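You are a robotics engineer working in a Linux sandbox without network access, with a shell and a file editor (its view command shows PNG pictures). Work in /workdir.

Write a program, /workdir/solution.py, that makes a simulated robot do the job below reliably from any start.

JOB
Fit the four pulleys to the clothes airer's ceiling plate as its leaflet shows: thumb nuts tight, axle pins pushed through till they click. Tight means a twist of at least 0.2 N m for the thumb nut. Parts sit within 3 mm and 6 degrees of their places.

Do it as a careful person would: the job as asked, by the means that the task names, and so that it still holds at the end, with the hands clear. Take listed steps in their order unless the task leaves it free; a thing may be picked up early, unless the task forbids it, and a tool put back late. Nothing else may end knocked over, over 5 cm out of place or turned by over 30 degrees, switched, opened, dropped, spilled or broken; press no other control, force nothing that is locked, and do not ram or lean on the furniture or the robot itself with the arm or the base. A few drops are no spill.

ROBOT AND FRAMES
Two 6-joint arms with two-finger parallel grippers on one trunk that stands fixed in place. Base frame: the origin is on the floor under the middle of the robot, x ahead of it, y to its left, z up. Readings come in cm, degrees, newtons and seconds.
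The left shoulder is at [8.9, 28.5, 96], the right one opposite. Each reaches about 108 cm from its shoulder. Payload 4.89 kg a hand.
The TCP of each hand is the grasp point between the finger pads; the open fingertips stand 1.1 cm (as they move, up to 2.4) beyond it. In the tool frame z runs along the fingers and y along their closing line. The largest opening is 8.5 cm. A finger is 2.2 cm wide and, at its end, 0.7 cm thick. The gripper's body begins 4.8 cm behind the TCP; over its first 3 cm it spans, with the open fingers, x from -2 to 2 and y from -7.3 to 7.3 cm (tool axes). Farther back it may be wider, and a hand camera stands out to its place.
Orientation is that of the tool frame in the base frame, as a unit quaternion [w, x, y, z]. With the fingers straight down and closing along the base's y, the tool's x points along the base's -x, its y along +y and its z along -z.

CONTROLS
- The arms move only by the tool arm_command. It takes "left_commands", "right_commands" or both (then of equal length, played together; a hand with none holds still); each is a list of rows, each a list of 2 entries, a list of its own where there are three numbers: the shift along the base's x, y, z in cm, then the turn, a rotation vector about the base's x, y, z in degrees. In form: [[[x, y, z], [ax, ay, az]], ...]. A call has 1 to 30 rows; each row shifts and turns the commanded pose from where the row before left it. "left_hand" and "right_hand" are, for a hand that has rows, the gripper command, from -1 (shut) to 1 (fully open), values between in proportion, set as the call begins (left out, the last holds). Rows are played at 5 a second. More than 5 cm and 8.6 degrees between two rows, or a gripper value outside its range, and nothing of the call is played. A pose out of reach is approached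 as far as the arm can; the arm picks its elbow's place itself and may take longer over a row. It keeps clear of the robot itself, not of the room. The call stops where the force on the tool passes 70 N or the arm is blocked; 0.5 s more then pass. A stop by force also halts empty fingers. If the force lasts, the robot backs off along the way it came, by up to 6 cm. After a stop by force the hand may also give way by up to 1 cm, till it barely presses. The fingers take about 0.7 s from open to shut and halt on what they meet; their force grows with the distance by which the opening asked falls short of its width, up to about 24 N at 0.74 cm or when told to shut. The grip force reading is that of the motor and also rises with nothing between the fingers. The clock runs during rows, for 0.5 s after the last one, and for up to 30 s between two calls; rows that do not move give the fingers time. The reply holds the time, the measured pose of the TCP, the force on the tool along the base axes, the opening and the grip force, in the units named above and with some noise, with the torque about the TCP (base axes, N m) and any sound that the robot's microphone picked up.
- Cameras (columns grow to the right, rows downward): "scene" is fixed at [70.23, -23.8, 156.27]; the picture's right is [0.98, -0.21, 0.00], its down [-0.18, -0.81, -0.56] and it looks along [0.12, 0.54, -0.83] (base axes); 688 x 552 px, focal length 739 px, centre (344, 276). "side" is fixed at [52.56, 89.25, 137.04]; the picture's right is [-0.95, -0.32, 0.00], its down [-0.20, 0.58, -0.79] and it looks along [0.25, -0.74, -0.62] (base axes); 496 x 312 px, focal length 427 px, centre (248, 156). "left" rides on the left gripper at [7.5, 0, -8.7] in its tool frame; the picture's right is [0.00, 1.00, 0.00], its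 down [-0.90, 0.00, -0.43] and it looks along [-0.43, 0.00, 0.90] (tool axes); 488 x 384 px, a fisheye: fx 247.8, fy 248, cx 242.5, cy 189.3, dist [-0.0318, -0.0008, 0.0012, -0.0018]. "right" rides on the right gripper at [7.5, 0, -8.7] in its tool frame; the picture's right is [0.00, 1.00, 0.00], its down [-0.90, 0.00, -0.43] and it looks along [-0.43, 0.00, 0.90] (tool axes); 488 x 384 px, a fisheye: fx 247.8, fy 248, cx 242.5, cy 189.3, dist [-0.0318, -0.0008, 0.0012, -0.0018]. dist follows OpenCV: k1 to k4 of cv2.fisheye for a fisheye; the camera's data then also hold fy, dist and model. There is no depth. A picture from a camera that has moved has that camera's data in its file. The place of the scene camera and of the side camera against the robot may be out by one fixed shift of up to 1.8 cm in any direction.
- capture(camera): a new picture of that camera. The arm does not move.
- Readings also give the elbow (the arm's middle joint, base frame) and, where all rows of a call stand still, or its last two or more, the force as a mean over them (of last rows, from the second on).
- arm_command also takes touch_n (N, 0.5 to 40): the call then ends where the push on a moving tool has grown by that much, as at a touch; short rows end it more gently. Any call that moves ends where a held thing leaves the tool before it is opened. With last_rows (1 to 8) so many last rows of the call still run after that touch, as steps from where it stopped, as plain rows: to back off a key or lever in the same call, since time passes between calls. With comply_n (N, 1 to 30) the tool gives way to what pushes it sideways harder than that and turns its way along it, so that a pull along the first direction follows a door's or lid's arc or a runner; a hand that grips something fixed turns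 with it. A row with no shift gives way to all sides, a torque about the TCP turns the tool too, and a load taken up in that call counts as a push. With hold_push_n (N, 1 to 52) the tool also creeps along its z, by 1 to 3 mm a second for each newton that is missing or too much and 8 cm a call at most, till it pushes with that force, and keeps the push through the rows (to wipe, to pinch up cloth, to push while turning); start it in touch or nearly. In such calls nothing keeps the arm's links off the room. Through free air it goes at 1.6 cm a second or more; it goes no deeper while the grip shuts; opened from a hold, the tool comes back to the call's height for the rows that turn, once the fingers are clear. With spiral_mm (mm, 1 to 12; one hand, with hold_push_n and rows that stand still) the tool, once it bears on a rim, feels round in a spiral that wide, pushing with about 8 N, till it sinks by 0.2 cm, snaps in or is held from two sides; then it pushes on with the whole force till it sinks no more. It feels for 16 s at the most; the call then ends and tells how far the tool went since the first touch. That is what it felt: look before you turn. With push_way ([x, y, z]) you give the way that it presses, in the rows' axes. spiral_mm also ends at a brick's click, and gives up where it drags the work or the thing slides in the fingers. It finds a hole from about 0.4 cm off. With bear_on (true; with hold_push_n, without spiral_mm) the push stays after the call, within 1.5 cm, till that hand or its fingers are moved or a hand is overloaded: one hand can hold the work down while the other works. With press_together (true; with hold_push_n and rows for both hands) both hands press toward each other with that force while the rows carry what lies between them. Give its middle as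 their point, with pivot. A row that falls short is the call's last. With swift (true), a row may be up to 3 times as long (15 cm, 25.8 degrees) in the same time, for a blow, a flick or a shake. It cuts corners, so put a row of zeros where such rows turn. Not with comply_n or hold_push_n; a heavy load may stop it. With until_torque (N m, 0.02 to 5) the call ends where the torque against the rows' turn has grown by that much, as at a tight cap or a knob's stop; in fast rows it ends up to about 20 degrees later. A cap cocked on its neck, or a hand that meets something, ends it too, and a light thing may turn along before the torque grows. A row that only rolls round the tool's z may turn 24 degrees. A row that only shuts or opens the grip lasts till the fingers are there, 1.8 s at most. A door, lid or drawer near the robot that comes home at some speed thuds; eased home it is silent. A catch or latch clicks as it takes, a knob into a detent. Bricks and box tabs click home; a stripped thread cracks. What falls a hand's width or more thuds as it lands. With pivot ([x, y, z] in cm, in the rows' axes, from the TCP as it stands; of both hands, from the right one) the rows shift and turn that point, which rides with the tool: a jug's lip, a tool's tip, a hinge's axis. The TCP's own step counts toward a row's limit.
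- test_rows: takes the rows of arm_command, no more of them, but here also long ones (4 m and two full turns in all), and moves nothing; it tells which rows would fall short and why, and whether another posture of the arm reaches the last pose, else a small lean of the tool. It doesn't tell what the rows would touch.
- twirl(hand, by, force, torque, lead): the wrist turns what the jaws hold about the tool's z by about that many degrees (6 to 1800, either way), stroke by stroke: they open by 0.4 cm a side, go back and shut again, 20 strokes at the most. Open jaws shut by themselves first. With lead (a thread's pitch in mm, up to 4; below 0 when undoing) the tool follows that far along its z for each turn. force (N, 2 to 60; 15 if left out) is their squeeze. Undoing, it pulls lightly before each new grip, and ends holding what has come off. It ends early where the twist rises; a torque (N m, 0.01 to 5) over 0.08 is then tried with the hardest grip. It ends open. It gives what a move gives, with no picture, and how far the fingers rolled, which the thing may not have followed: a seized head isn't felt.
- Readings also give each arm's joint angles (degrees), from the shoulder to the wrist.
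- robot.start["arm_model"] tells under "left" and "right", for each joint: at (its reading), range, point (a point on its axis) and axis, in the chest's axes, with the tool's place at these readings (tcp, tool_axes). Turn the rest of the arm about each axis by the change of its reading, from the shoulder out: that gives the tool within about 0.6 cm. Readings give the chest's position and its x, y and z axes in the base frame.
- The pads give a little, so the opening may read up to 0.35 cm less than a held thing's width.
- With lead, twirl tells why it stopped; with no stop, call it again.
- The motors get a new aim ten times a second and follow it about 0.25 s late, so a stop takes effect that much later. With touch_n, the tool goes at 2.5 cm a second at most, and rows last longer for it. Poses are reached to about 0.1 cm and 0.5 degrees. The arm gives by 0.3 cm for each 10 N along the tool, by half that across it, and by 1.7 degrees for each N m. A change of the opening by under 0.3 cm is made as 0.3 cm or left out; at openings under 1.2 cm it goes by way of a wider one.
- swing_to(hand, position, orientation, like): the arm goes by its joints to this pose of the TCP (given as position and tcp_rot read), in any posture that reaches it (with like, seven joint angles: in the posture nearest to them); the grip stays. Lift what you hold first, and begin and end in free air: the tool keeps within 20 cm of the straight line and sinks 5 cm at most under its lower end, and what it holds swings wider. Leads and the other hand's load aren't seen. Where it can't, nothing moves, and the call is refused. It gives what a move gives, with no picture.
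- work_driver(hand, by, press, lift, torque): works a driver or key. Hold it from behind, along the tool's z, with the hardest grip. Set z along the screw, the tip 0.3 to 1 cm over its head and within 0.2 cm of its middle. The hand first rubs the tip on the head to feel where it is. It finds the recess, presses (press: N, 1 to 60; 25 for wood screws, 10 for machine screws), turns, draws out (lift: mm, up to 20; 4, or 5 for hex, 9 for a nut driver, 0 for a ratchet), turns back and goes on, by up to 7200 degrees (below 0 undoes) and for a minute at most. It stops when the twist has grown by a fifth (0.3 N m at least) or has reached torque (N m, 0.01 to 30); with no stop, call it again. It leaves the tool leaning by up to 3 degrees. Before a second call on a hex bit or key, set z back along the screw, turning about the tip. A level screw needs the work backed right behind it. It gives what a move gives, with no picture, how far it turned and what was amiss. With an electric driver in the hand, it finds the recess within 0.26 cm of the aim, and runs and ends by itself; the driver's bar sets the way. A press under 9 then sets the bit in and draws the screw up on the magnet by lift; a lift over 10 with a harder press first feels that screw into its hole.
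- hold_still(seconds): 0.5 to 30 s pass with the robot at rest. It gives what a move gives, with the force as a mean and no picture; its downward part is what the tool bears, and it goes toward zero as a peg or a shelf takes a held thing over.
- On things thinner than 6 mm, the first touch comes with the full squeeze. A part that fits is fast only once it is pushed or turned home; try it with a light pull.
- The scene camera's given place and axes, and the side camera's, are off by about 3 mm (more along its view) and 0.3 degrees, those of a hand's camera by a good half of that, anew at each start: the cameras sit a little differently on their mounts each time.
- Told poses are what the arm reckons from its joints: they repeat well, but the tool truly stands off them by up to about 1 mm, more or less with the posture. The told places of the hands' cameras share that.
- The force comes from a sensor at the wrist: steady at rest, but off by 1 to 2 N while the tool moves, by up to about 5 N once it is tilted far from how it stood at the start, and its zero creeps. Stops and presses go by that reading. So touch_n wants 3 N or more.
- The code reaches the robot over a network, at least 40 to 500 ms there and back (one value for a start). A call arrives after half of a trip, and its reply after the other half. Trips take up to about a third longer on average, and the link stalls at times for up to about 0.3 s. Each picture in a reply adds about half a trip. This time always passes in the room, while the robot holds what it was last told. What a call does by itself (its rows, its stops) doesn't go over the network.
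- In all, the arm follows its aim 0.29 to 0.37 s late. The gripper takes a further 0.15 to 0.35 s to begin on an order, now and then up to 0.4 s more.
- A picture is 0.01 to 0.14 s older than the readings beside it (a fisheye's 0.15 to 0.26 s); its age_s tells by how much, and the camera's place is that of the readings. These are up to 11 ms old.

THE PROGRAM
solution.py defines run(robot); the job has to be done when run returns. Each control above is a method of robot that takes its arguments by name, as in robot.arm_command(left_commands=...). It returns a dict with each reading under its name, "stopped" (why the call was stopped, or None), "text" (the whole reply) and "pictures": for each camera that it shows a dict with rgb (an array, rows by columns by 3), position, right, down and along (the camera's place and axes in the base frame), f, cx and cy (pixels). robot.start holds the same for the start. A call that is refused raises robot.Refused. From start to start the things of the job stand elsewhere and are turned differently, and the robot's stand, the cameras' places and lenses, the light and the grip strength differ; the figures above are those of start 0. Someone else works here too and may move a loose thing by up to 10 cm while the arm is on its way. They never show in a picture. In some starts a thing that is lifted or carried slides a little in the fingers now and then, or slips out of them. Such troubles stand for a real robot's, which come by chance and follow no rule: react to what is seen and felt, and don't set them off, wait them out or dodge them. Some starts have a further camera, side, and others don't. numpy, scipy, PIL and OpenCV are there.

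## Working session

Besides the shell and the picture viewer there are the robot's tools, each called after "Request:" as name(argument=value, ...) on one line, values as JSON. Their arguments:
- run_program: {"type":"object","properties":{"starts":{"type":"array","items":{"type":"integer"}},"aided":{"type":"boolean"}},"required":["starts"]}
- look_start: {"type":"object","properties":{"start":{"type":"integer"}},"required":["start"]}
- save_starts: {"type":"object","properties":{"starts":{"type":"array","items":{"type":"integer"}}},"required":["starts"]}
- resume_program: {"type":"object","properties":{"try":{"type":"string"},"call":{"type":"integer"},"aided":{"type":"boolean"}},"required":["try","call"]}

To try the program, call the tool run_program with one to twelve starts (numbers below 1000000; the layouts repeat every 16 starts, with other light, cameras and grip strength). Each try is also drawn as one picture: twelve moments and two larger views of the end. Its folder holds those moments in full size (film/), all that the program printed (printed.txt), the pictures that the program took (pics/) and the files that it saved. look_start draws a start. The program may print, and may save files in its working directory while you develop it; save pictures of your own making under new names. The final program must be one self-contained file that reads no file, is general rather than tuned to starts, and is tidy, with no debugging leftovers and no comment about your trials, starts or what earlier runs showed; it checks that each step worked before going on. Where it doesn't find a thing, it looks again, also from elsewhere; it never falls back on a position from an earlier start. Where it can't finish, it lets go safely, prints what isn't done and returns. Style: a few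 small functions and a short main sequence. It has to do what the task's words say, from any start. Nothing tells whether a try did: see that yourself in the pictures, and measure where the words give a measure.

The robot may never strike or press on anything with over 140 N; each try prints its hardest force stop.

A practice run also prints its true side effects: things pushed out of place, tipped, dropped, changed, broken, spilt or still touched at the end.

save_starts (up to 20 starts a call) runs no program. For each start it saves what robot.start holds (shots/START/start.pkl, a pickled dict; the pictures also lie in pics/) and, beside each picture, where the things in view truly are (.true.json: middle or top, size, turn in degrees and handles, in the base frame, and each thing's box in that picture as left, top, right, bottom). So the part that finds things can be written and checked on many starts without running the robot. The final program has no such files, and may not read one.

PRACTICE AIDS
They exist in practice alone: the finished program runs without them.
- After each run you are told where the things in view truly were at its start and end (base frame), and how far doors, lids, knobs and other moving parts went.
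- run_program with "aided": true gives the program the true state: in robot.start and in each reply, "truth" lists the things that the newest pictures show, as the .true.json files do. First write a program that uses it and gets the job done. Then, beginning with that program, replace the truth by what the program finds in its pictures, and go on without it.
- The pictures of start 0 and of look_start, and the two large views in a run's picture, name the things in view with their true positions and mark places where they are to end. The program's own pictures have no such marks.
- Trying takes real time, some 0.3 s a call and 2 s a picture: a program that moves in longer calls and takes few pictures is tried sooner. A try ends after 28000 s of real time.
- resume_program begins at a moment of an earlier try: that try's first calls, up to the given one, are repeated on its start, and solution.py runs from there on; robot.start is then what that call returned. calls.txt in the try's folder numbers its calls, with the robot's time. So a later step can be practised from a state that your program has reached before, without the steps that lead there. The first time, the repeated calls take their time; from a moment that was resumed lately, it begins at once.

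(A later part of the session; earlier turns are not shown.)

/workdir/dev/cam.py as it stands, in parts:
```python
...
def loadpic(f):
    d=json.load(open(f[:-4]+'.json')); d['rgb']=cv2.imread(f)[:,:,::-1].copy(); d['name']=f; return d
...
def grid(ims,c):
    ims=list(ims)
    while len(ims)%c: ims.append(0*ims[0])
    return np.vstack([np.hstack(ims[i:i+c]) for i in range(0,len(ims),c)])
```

View /workdir/v/a.png

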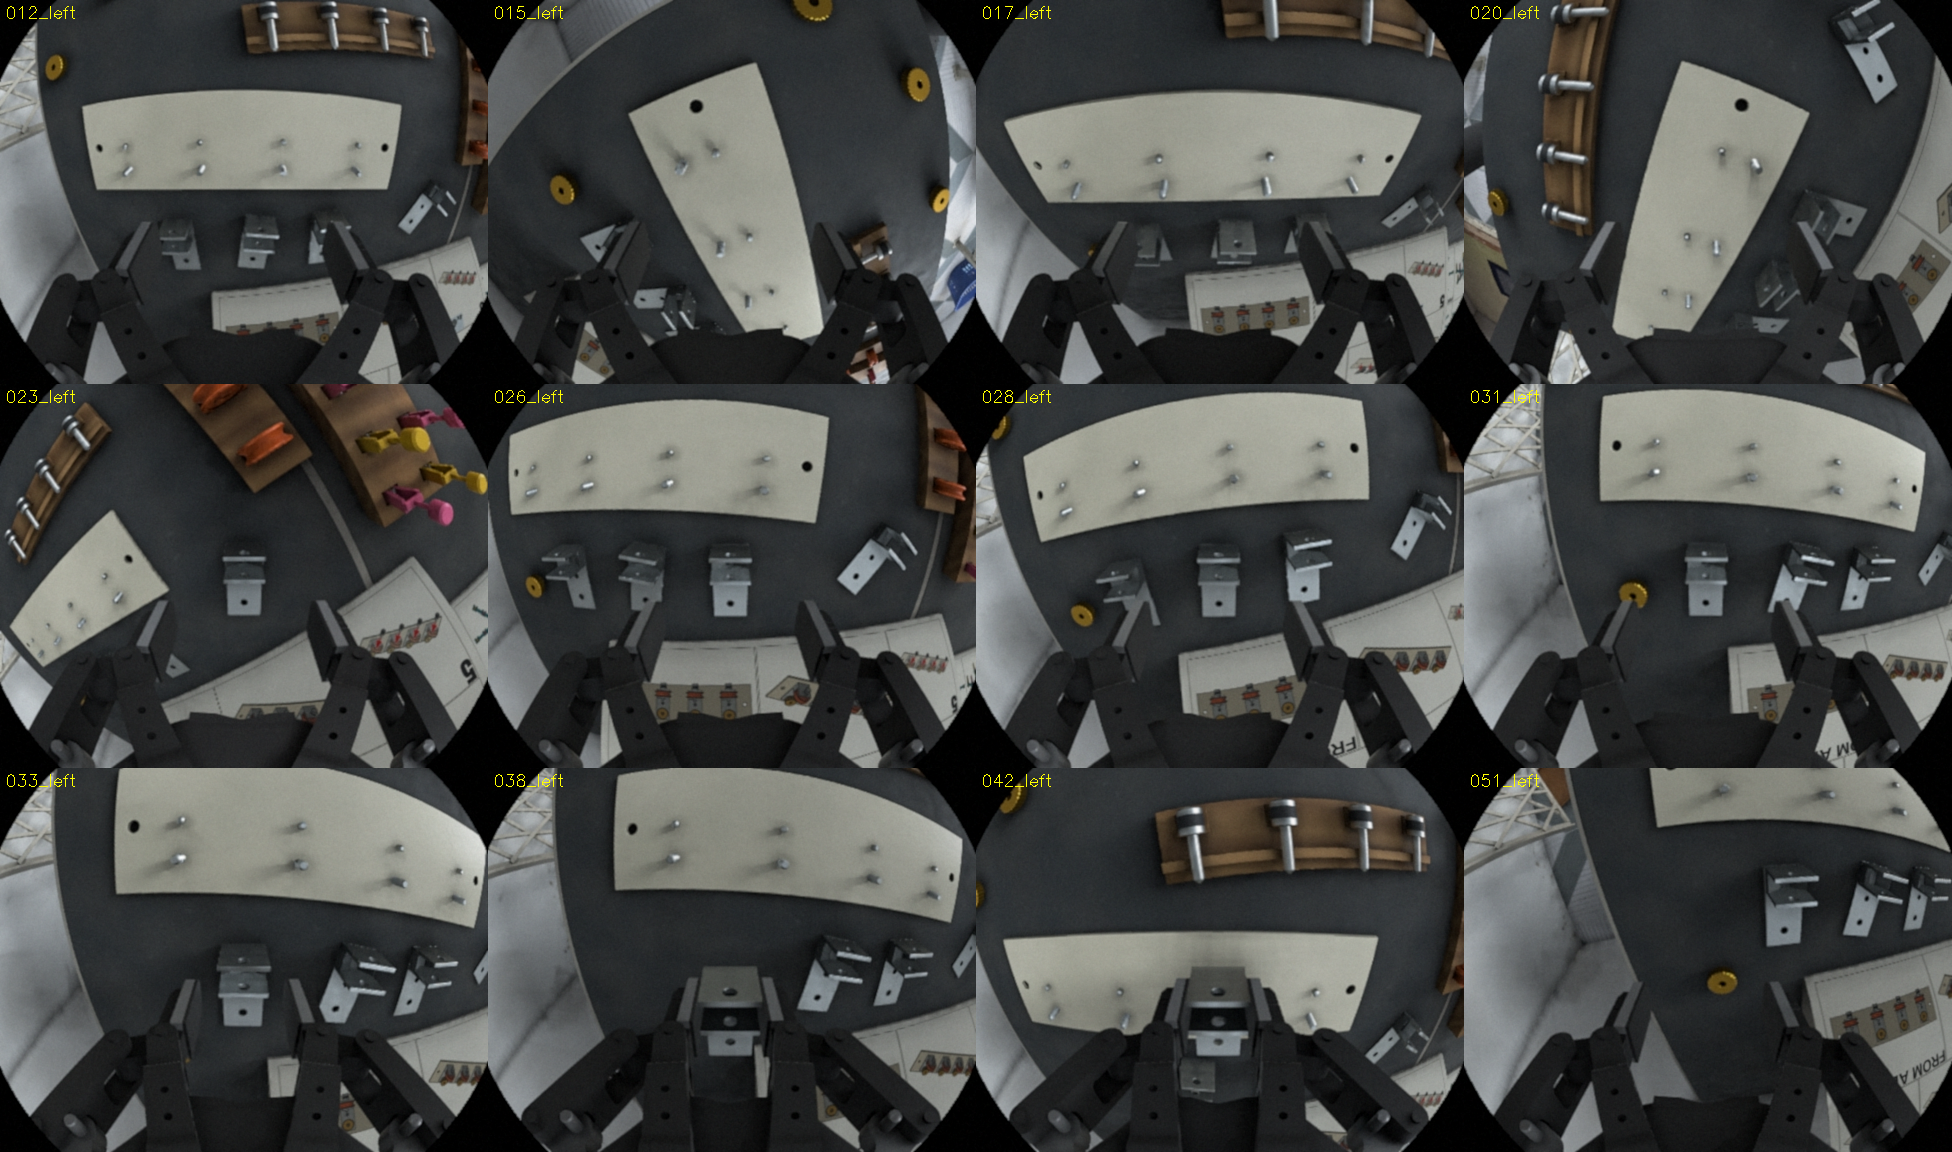

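View /workdir/v/b.png

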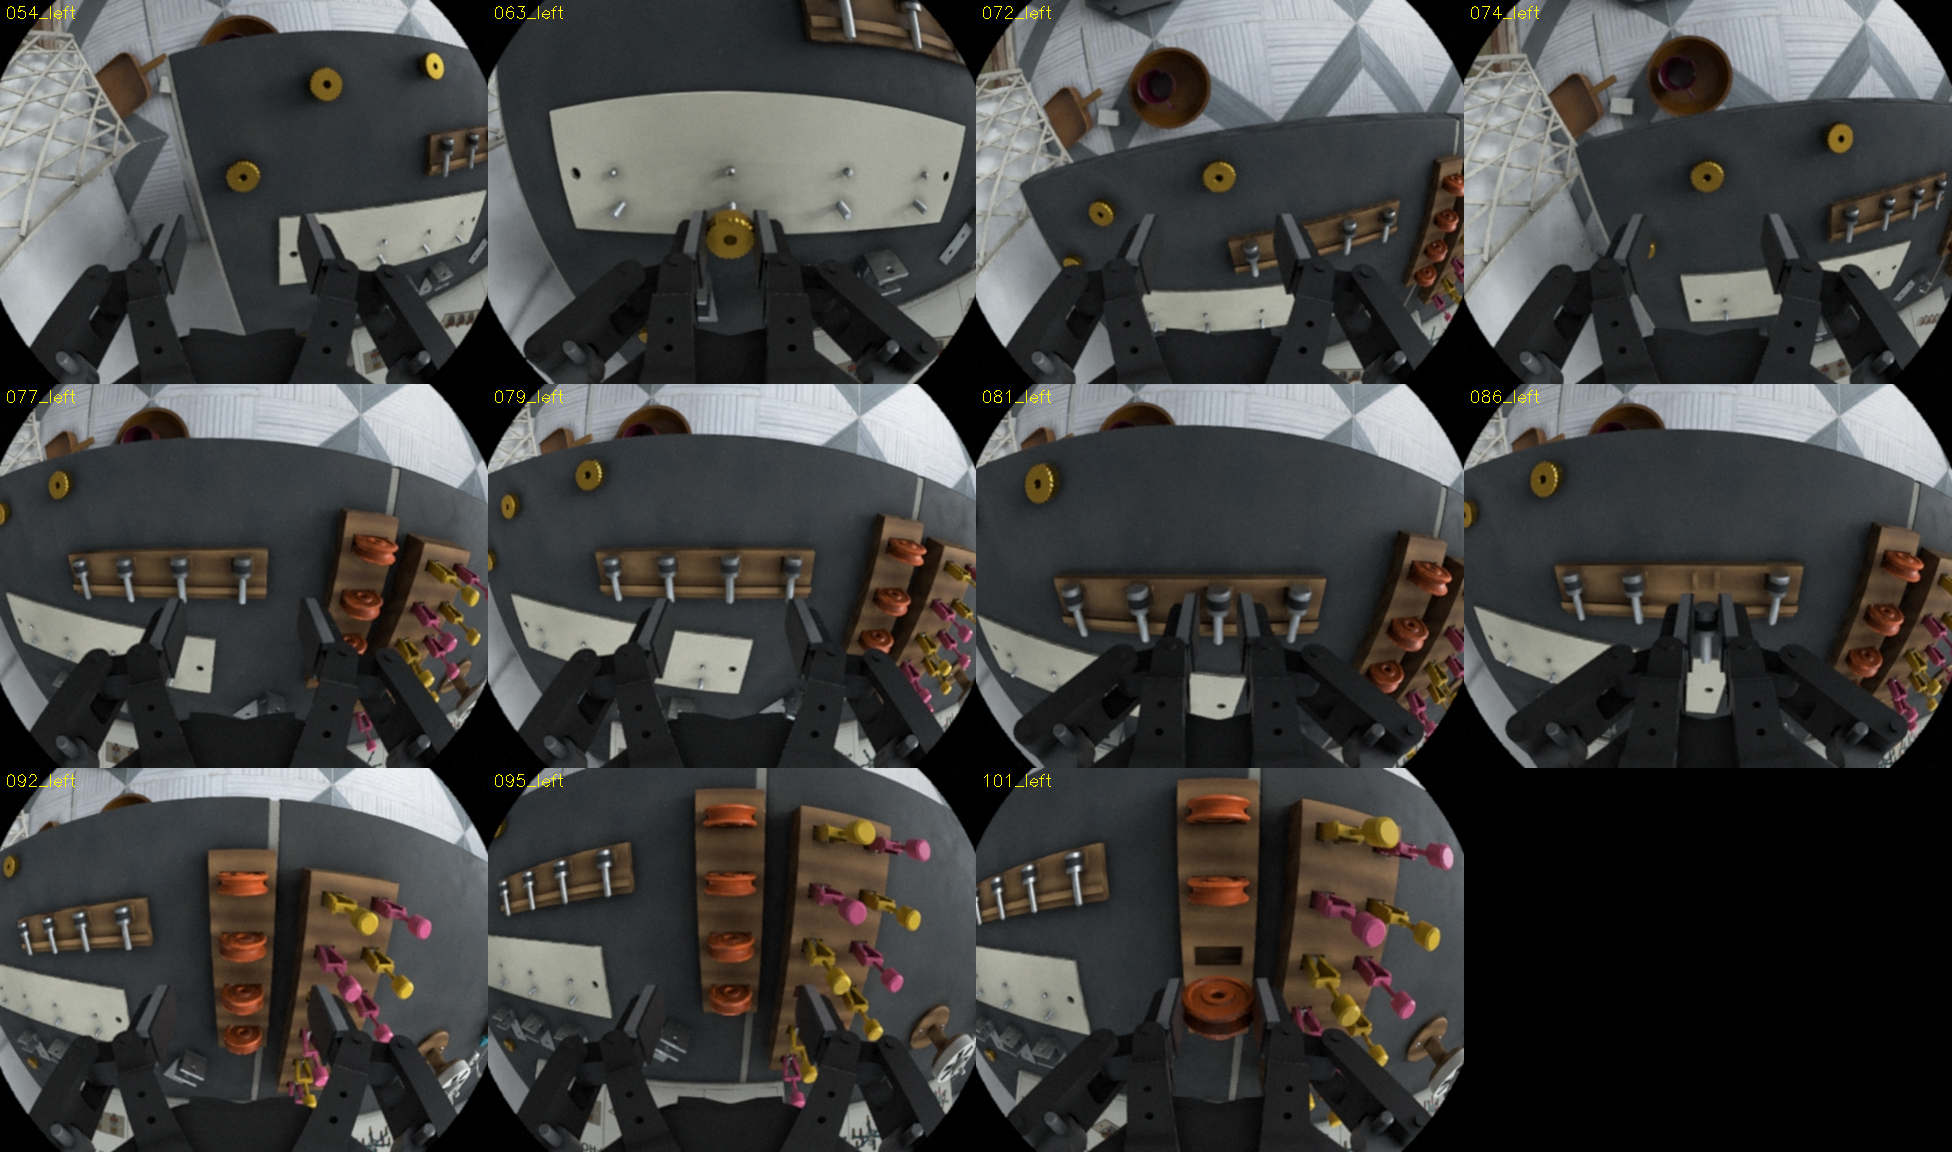

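```bash
cd /workdir/dev; cat > data.py <<'E'
from cam import *
import os
def load(run):
    T,L=pickle.load(open(f'../runs/{run}/log.pkl','rb'))
    fs=sorted(glob.glob(f'../runs/{run}/pics/*_left.png'))[1:]
    assert len(fs)==len(L),(run,len(fs),len(L))
    out=[]
    for f,(tag,tr,rd) in zip(fs,L):
        p=loadpic(f); p['tag']=tag; p['truth']=tr['things'] if isinstance(tr,dict) else tr; p['read']=rd; out.append(p)
    return T,out
RUNS=[f'016_start{i}' for i in range(97,105)]
E
python - <<'E'
from data import *
ims=[]
for r in RUNS:
    T,P=load(r)
    row=[p for p in P if p['tag']=='yoke'][:4]
    while len(row)<4: row.append(row[-1])
    row+= [p for p in P if p['tag'] in('yoke low','yoke held','yoke hover')]
    for p in row:
        y0=125 if p['tag']=='yoke' else 165 if p['tag']=='yoke low' else 185
        im=p['rgb'][y0:y0+120,182:302,::-1]; im=(255*(im/255.)**.7).astype(np.uint8)
        ims.append(cv2.resize(im,None,fx=2.2,fy=2.2,interpolation=cv2.INTER_CUBIC))
cv2.imwrite('../v/a.png',grid(ims[:28],7));cv2.imwrite('../v/b.png',grid(ims[28:],7))
print(P[0].keys(),P[0]['truth'][0])
E
```

```text
dict_keys(['position', 'right', 'down', 'along', 'f', 'cx', 'cy', 'fy', 'dist', 'model', 'age_s', 'rgb', 'name', 'tag', 'truth', 'read']) {'name': 'ceiling plate', 'centre': [76.5, 19.3, 72.9], 'size': [31.0, 9.0, 1.9], 'yaw': -89.0, 'tilt': 0, 'foot_top_z': [72.0, 73.9]}
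```

View /workdir/v/a.png

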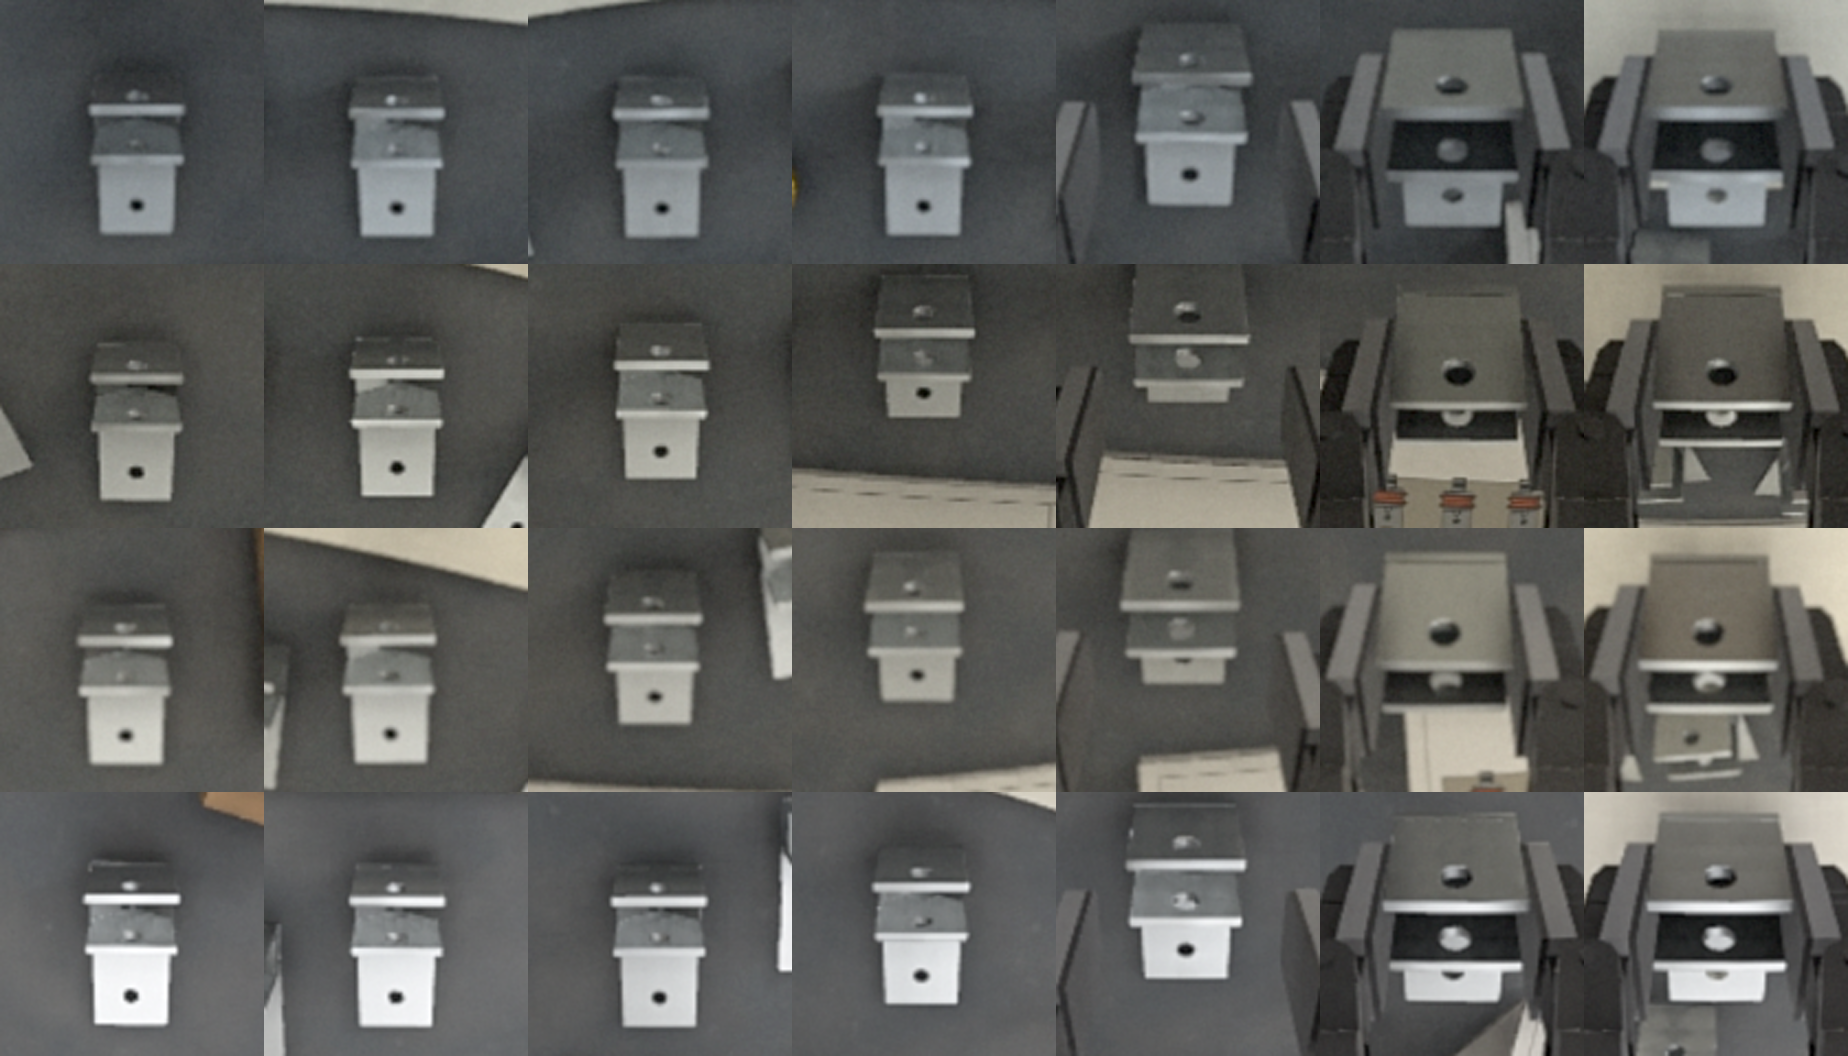

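View /workdir/v/b.png

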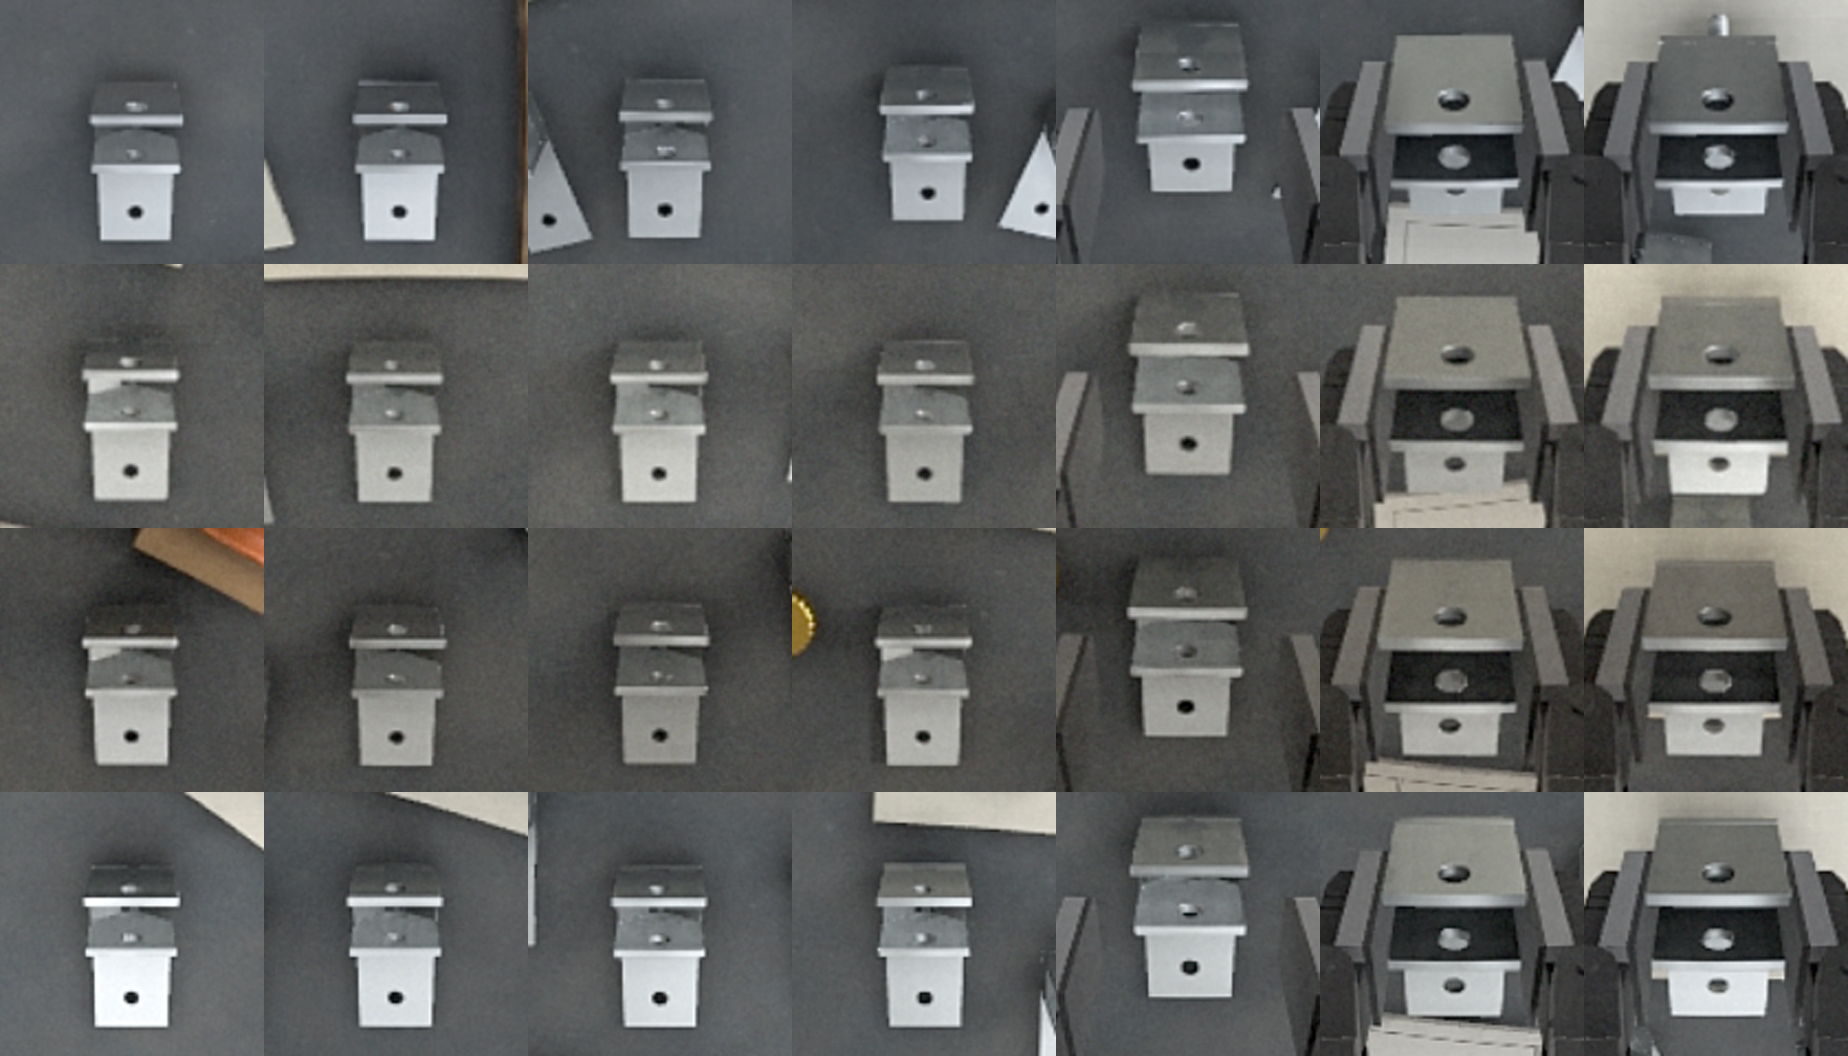

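```bash
cd /workdir/dev; python - <<'E'
from data import *
ims=[]
for r in RUNS[:6]:
    T,P=load(r)
    for tag,y0,h in (('pin',150,70),('pin low',180,90),('pin held',200,90),('wheel',140,80),('wheel held',190,100),('nut',145,70),('nut hover',200,80)):
        q=[p for p in P if p['tag']==tag]
        if not q: ims.append(0*ims[-1]);continue
        p=q[-1]
        im=p['rgb'][y0:y0+h,242-h//2:242+h//2,::-1]; im=(255*(im/255.)**.7).astype(np.uint8)
        ims.append(cv2.resize(im,(240,240),interpolation=cv2.INTER_CUBIC))
cv2.imwrite('../v/a.png',grid(ims,7))
print([t for t in T if 'rack' in t['name'] or 'pin' in t['name'] or 'wheel' in t['name']]); print({t['name'] for t in T})
E
```

```text
[{'name': 'pulley wheel', 'centre': [70.1, 52.1, 74.4], 'size': [3.7, 3.7, 1.3], 'yaw': -92.0, 'tilt': 90, 'foot_top_z': [72.5, 76.2]}, {'name': 'pulley wheel', 'centre': [75.1, 51.9, 74.4], 'size': [3.7, 3.7, 1.3], 'yaw': -92.0, 'tilt': 90, 'foot_top_z': [72.5, 76.2]}, {'name': 'pulley wheel', 'centre': [80.1, 51.7, 74.4], 'size': [3.7, 3.7, 1.3], 'yaw': -92.0, 'tilt': 90, 'foot_top_z': [72.5, 76.2]}, {'name': 'pulley wheel', 'centre': [85.1, 51.5, 74.4], 'size': [3.7, 3.7, 1.3], 'yaw': -92.0, 'tilt': 90, 'foot_top_z': [72.5, 76.2]}, {'name': 'axle pin', 'centre': [68.0, 24.1, 73.5], 'size': [1.4, 1.4, 4.2], 'yaw': -97.0, 'tilt': 90, 'foot_top_z': [72.8, 74.2]}, {'name': 'axle pin', 'centre': [67.3, 19.2, 73.5], 'size': [1.4, 1.4, 4.2], 'yaw': -97.0, 'tilt': 90, 'foot_top_z': [72.8, 74.2]}, {'name': 'axle pin', 'centre': [66.7, 14.2, 73.5], 'size': [1.4, 1.4, 4.2], 'yaw': -97.0, 'tilt': 90, 'foot_top_z': [72.8, 74.2]}]
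{'thumb nut', 'pulley wheel', 'pulley yoke', 'ceiling plate', 'axle pin'}
```

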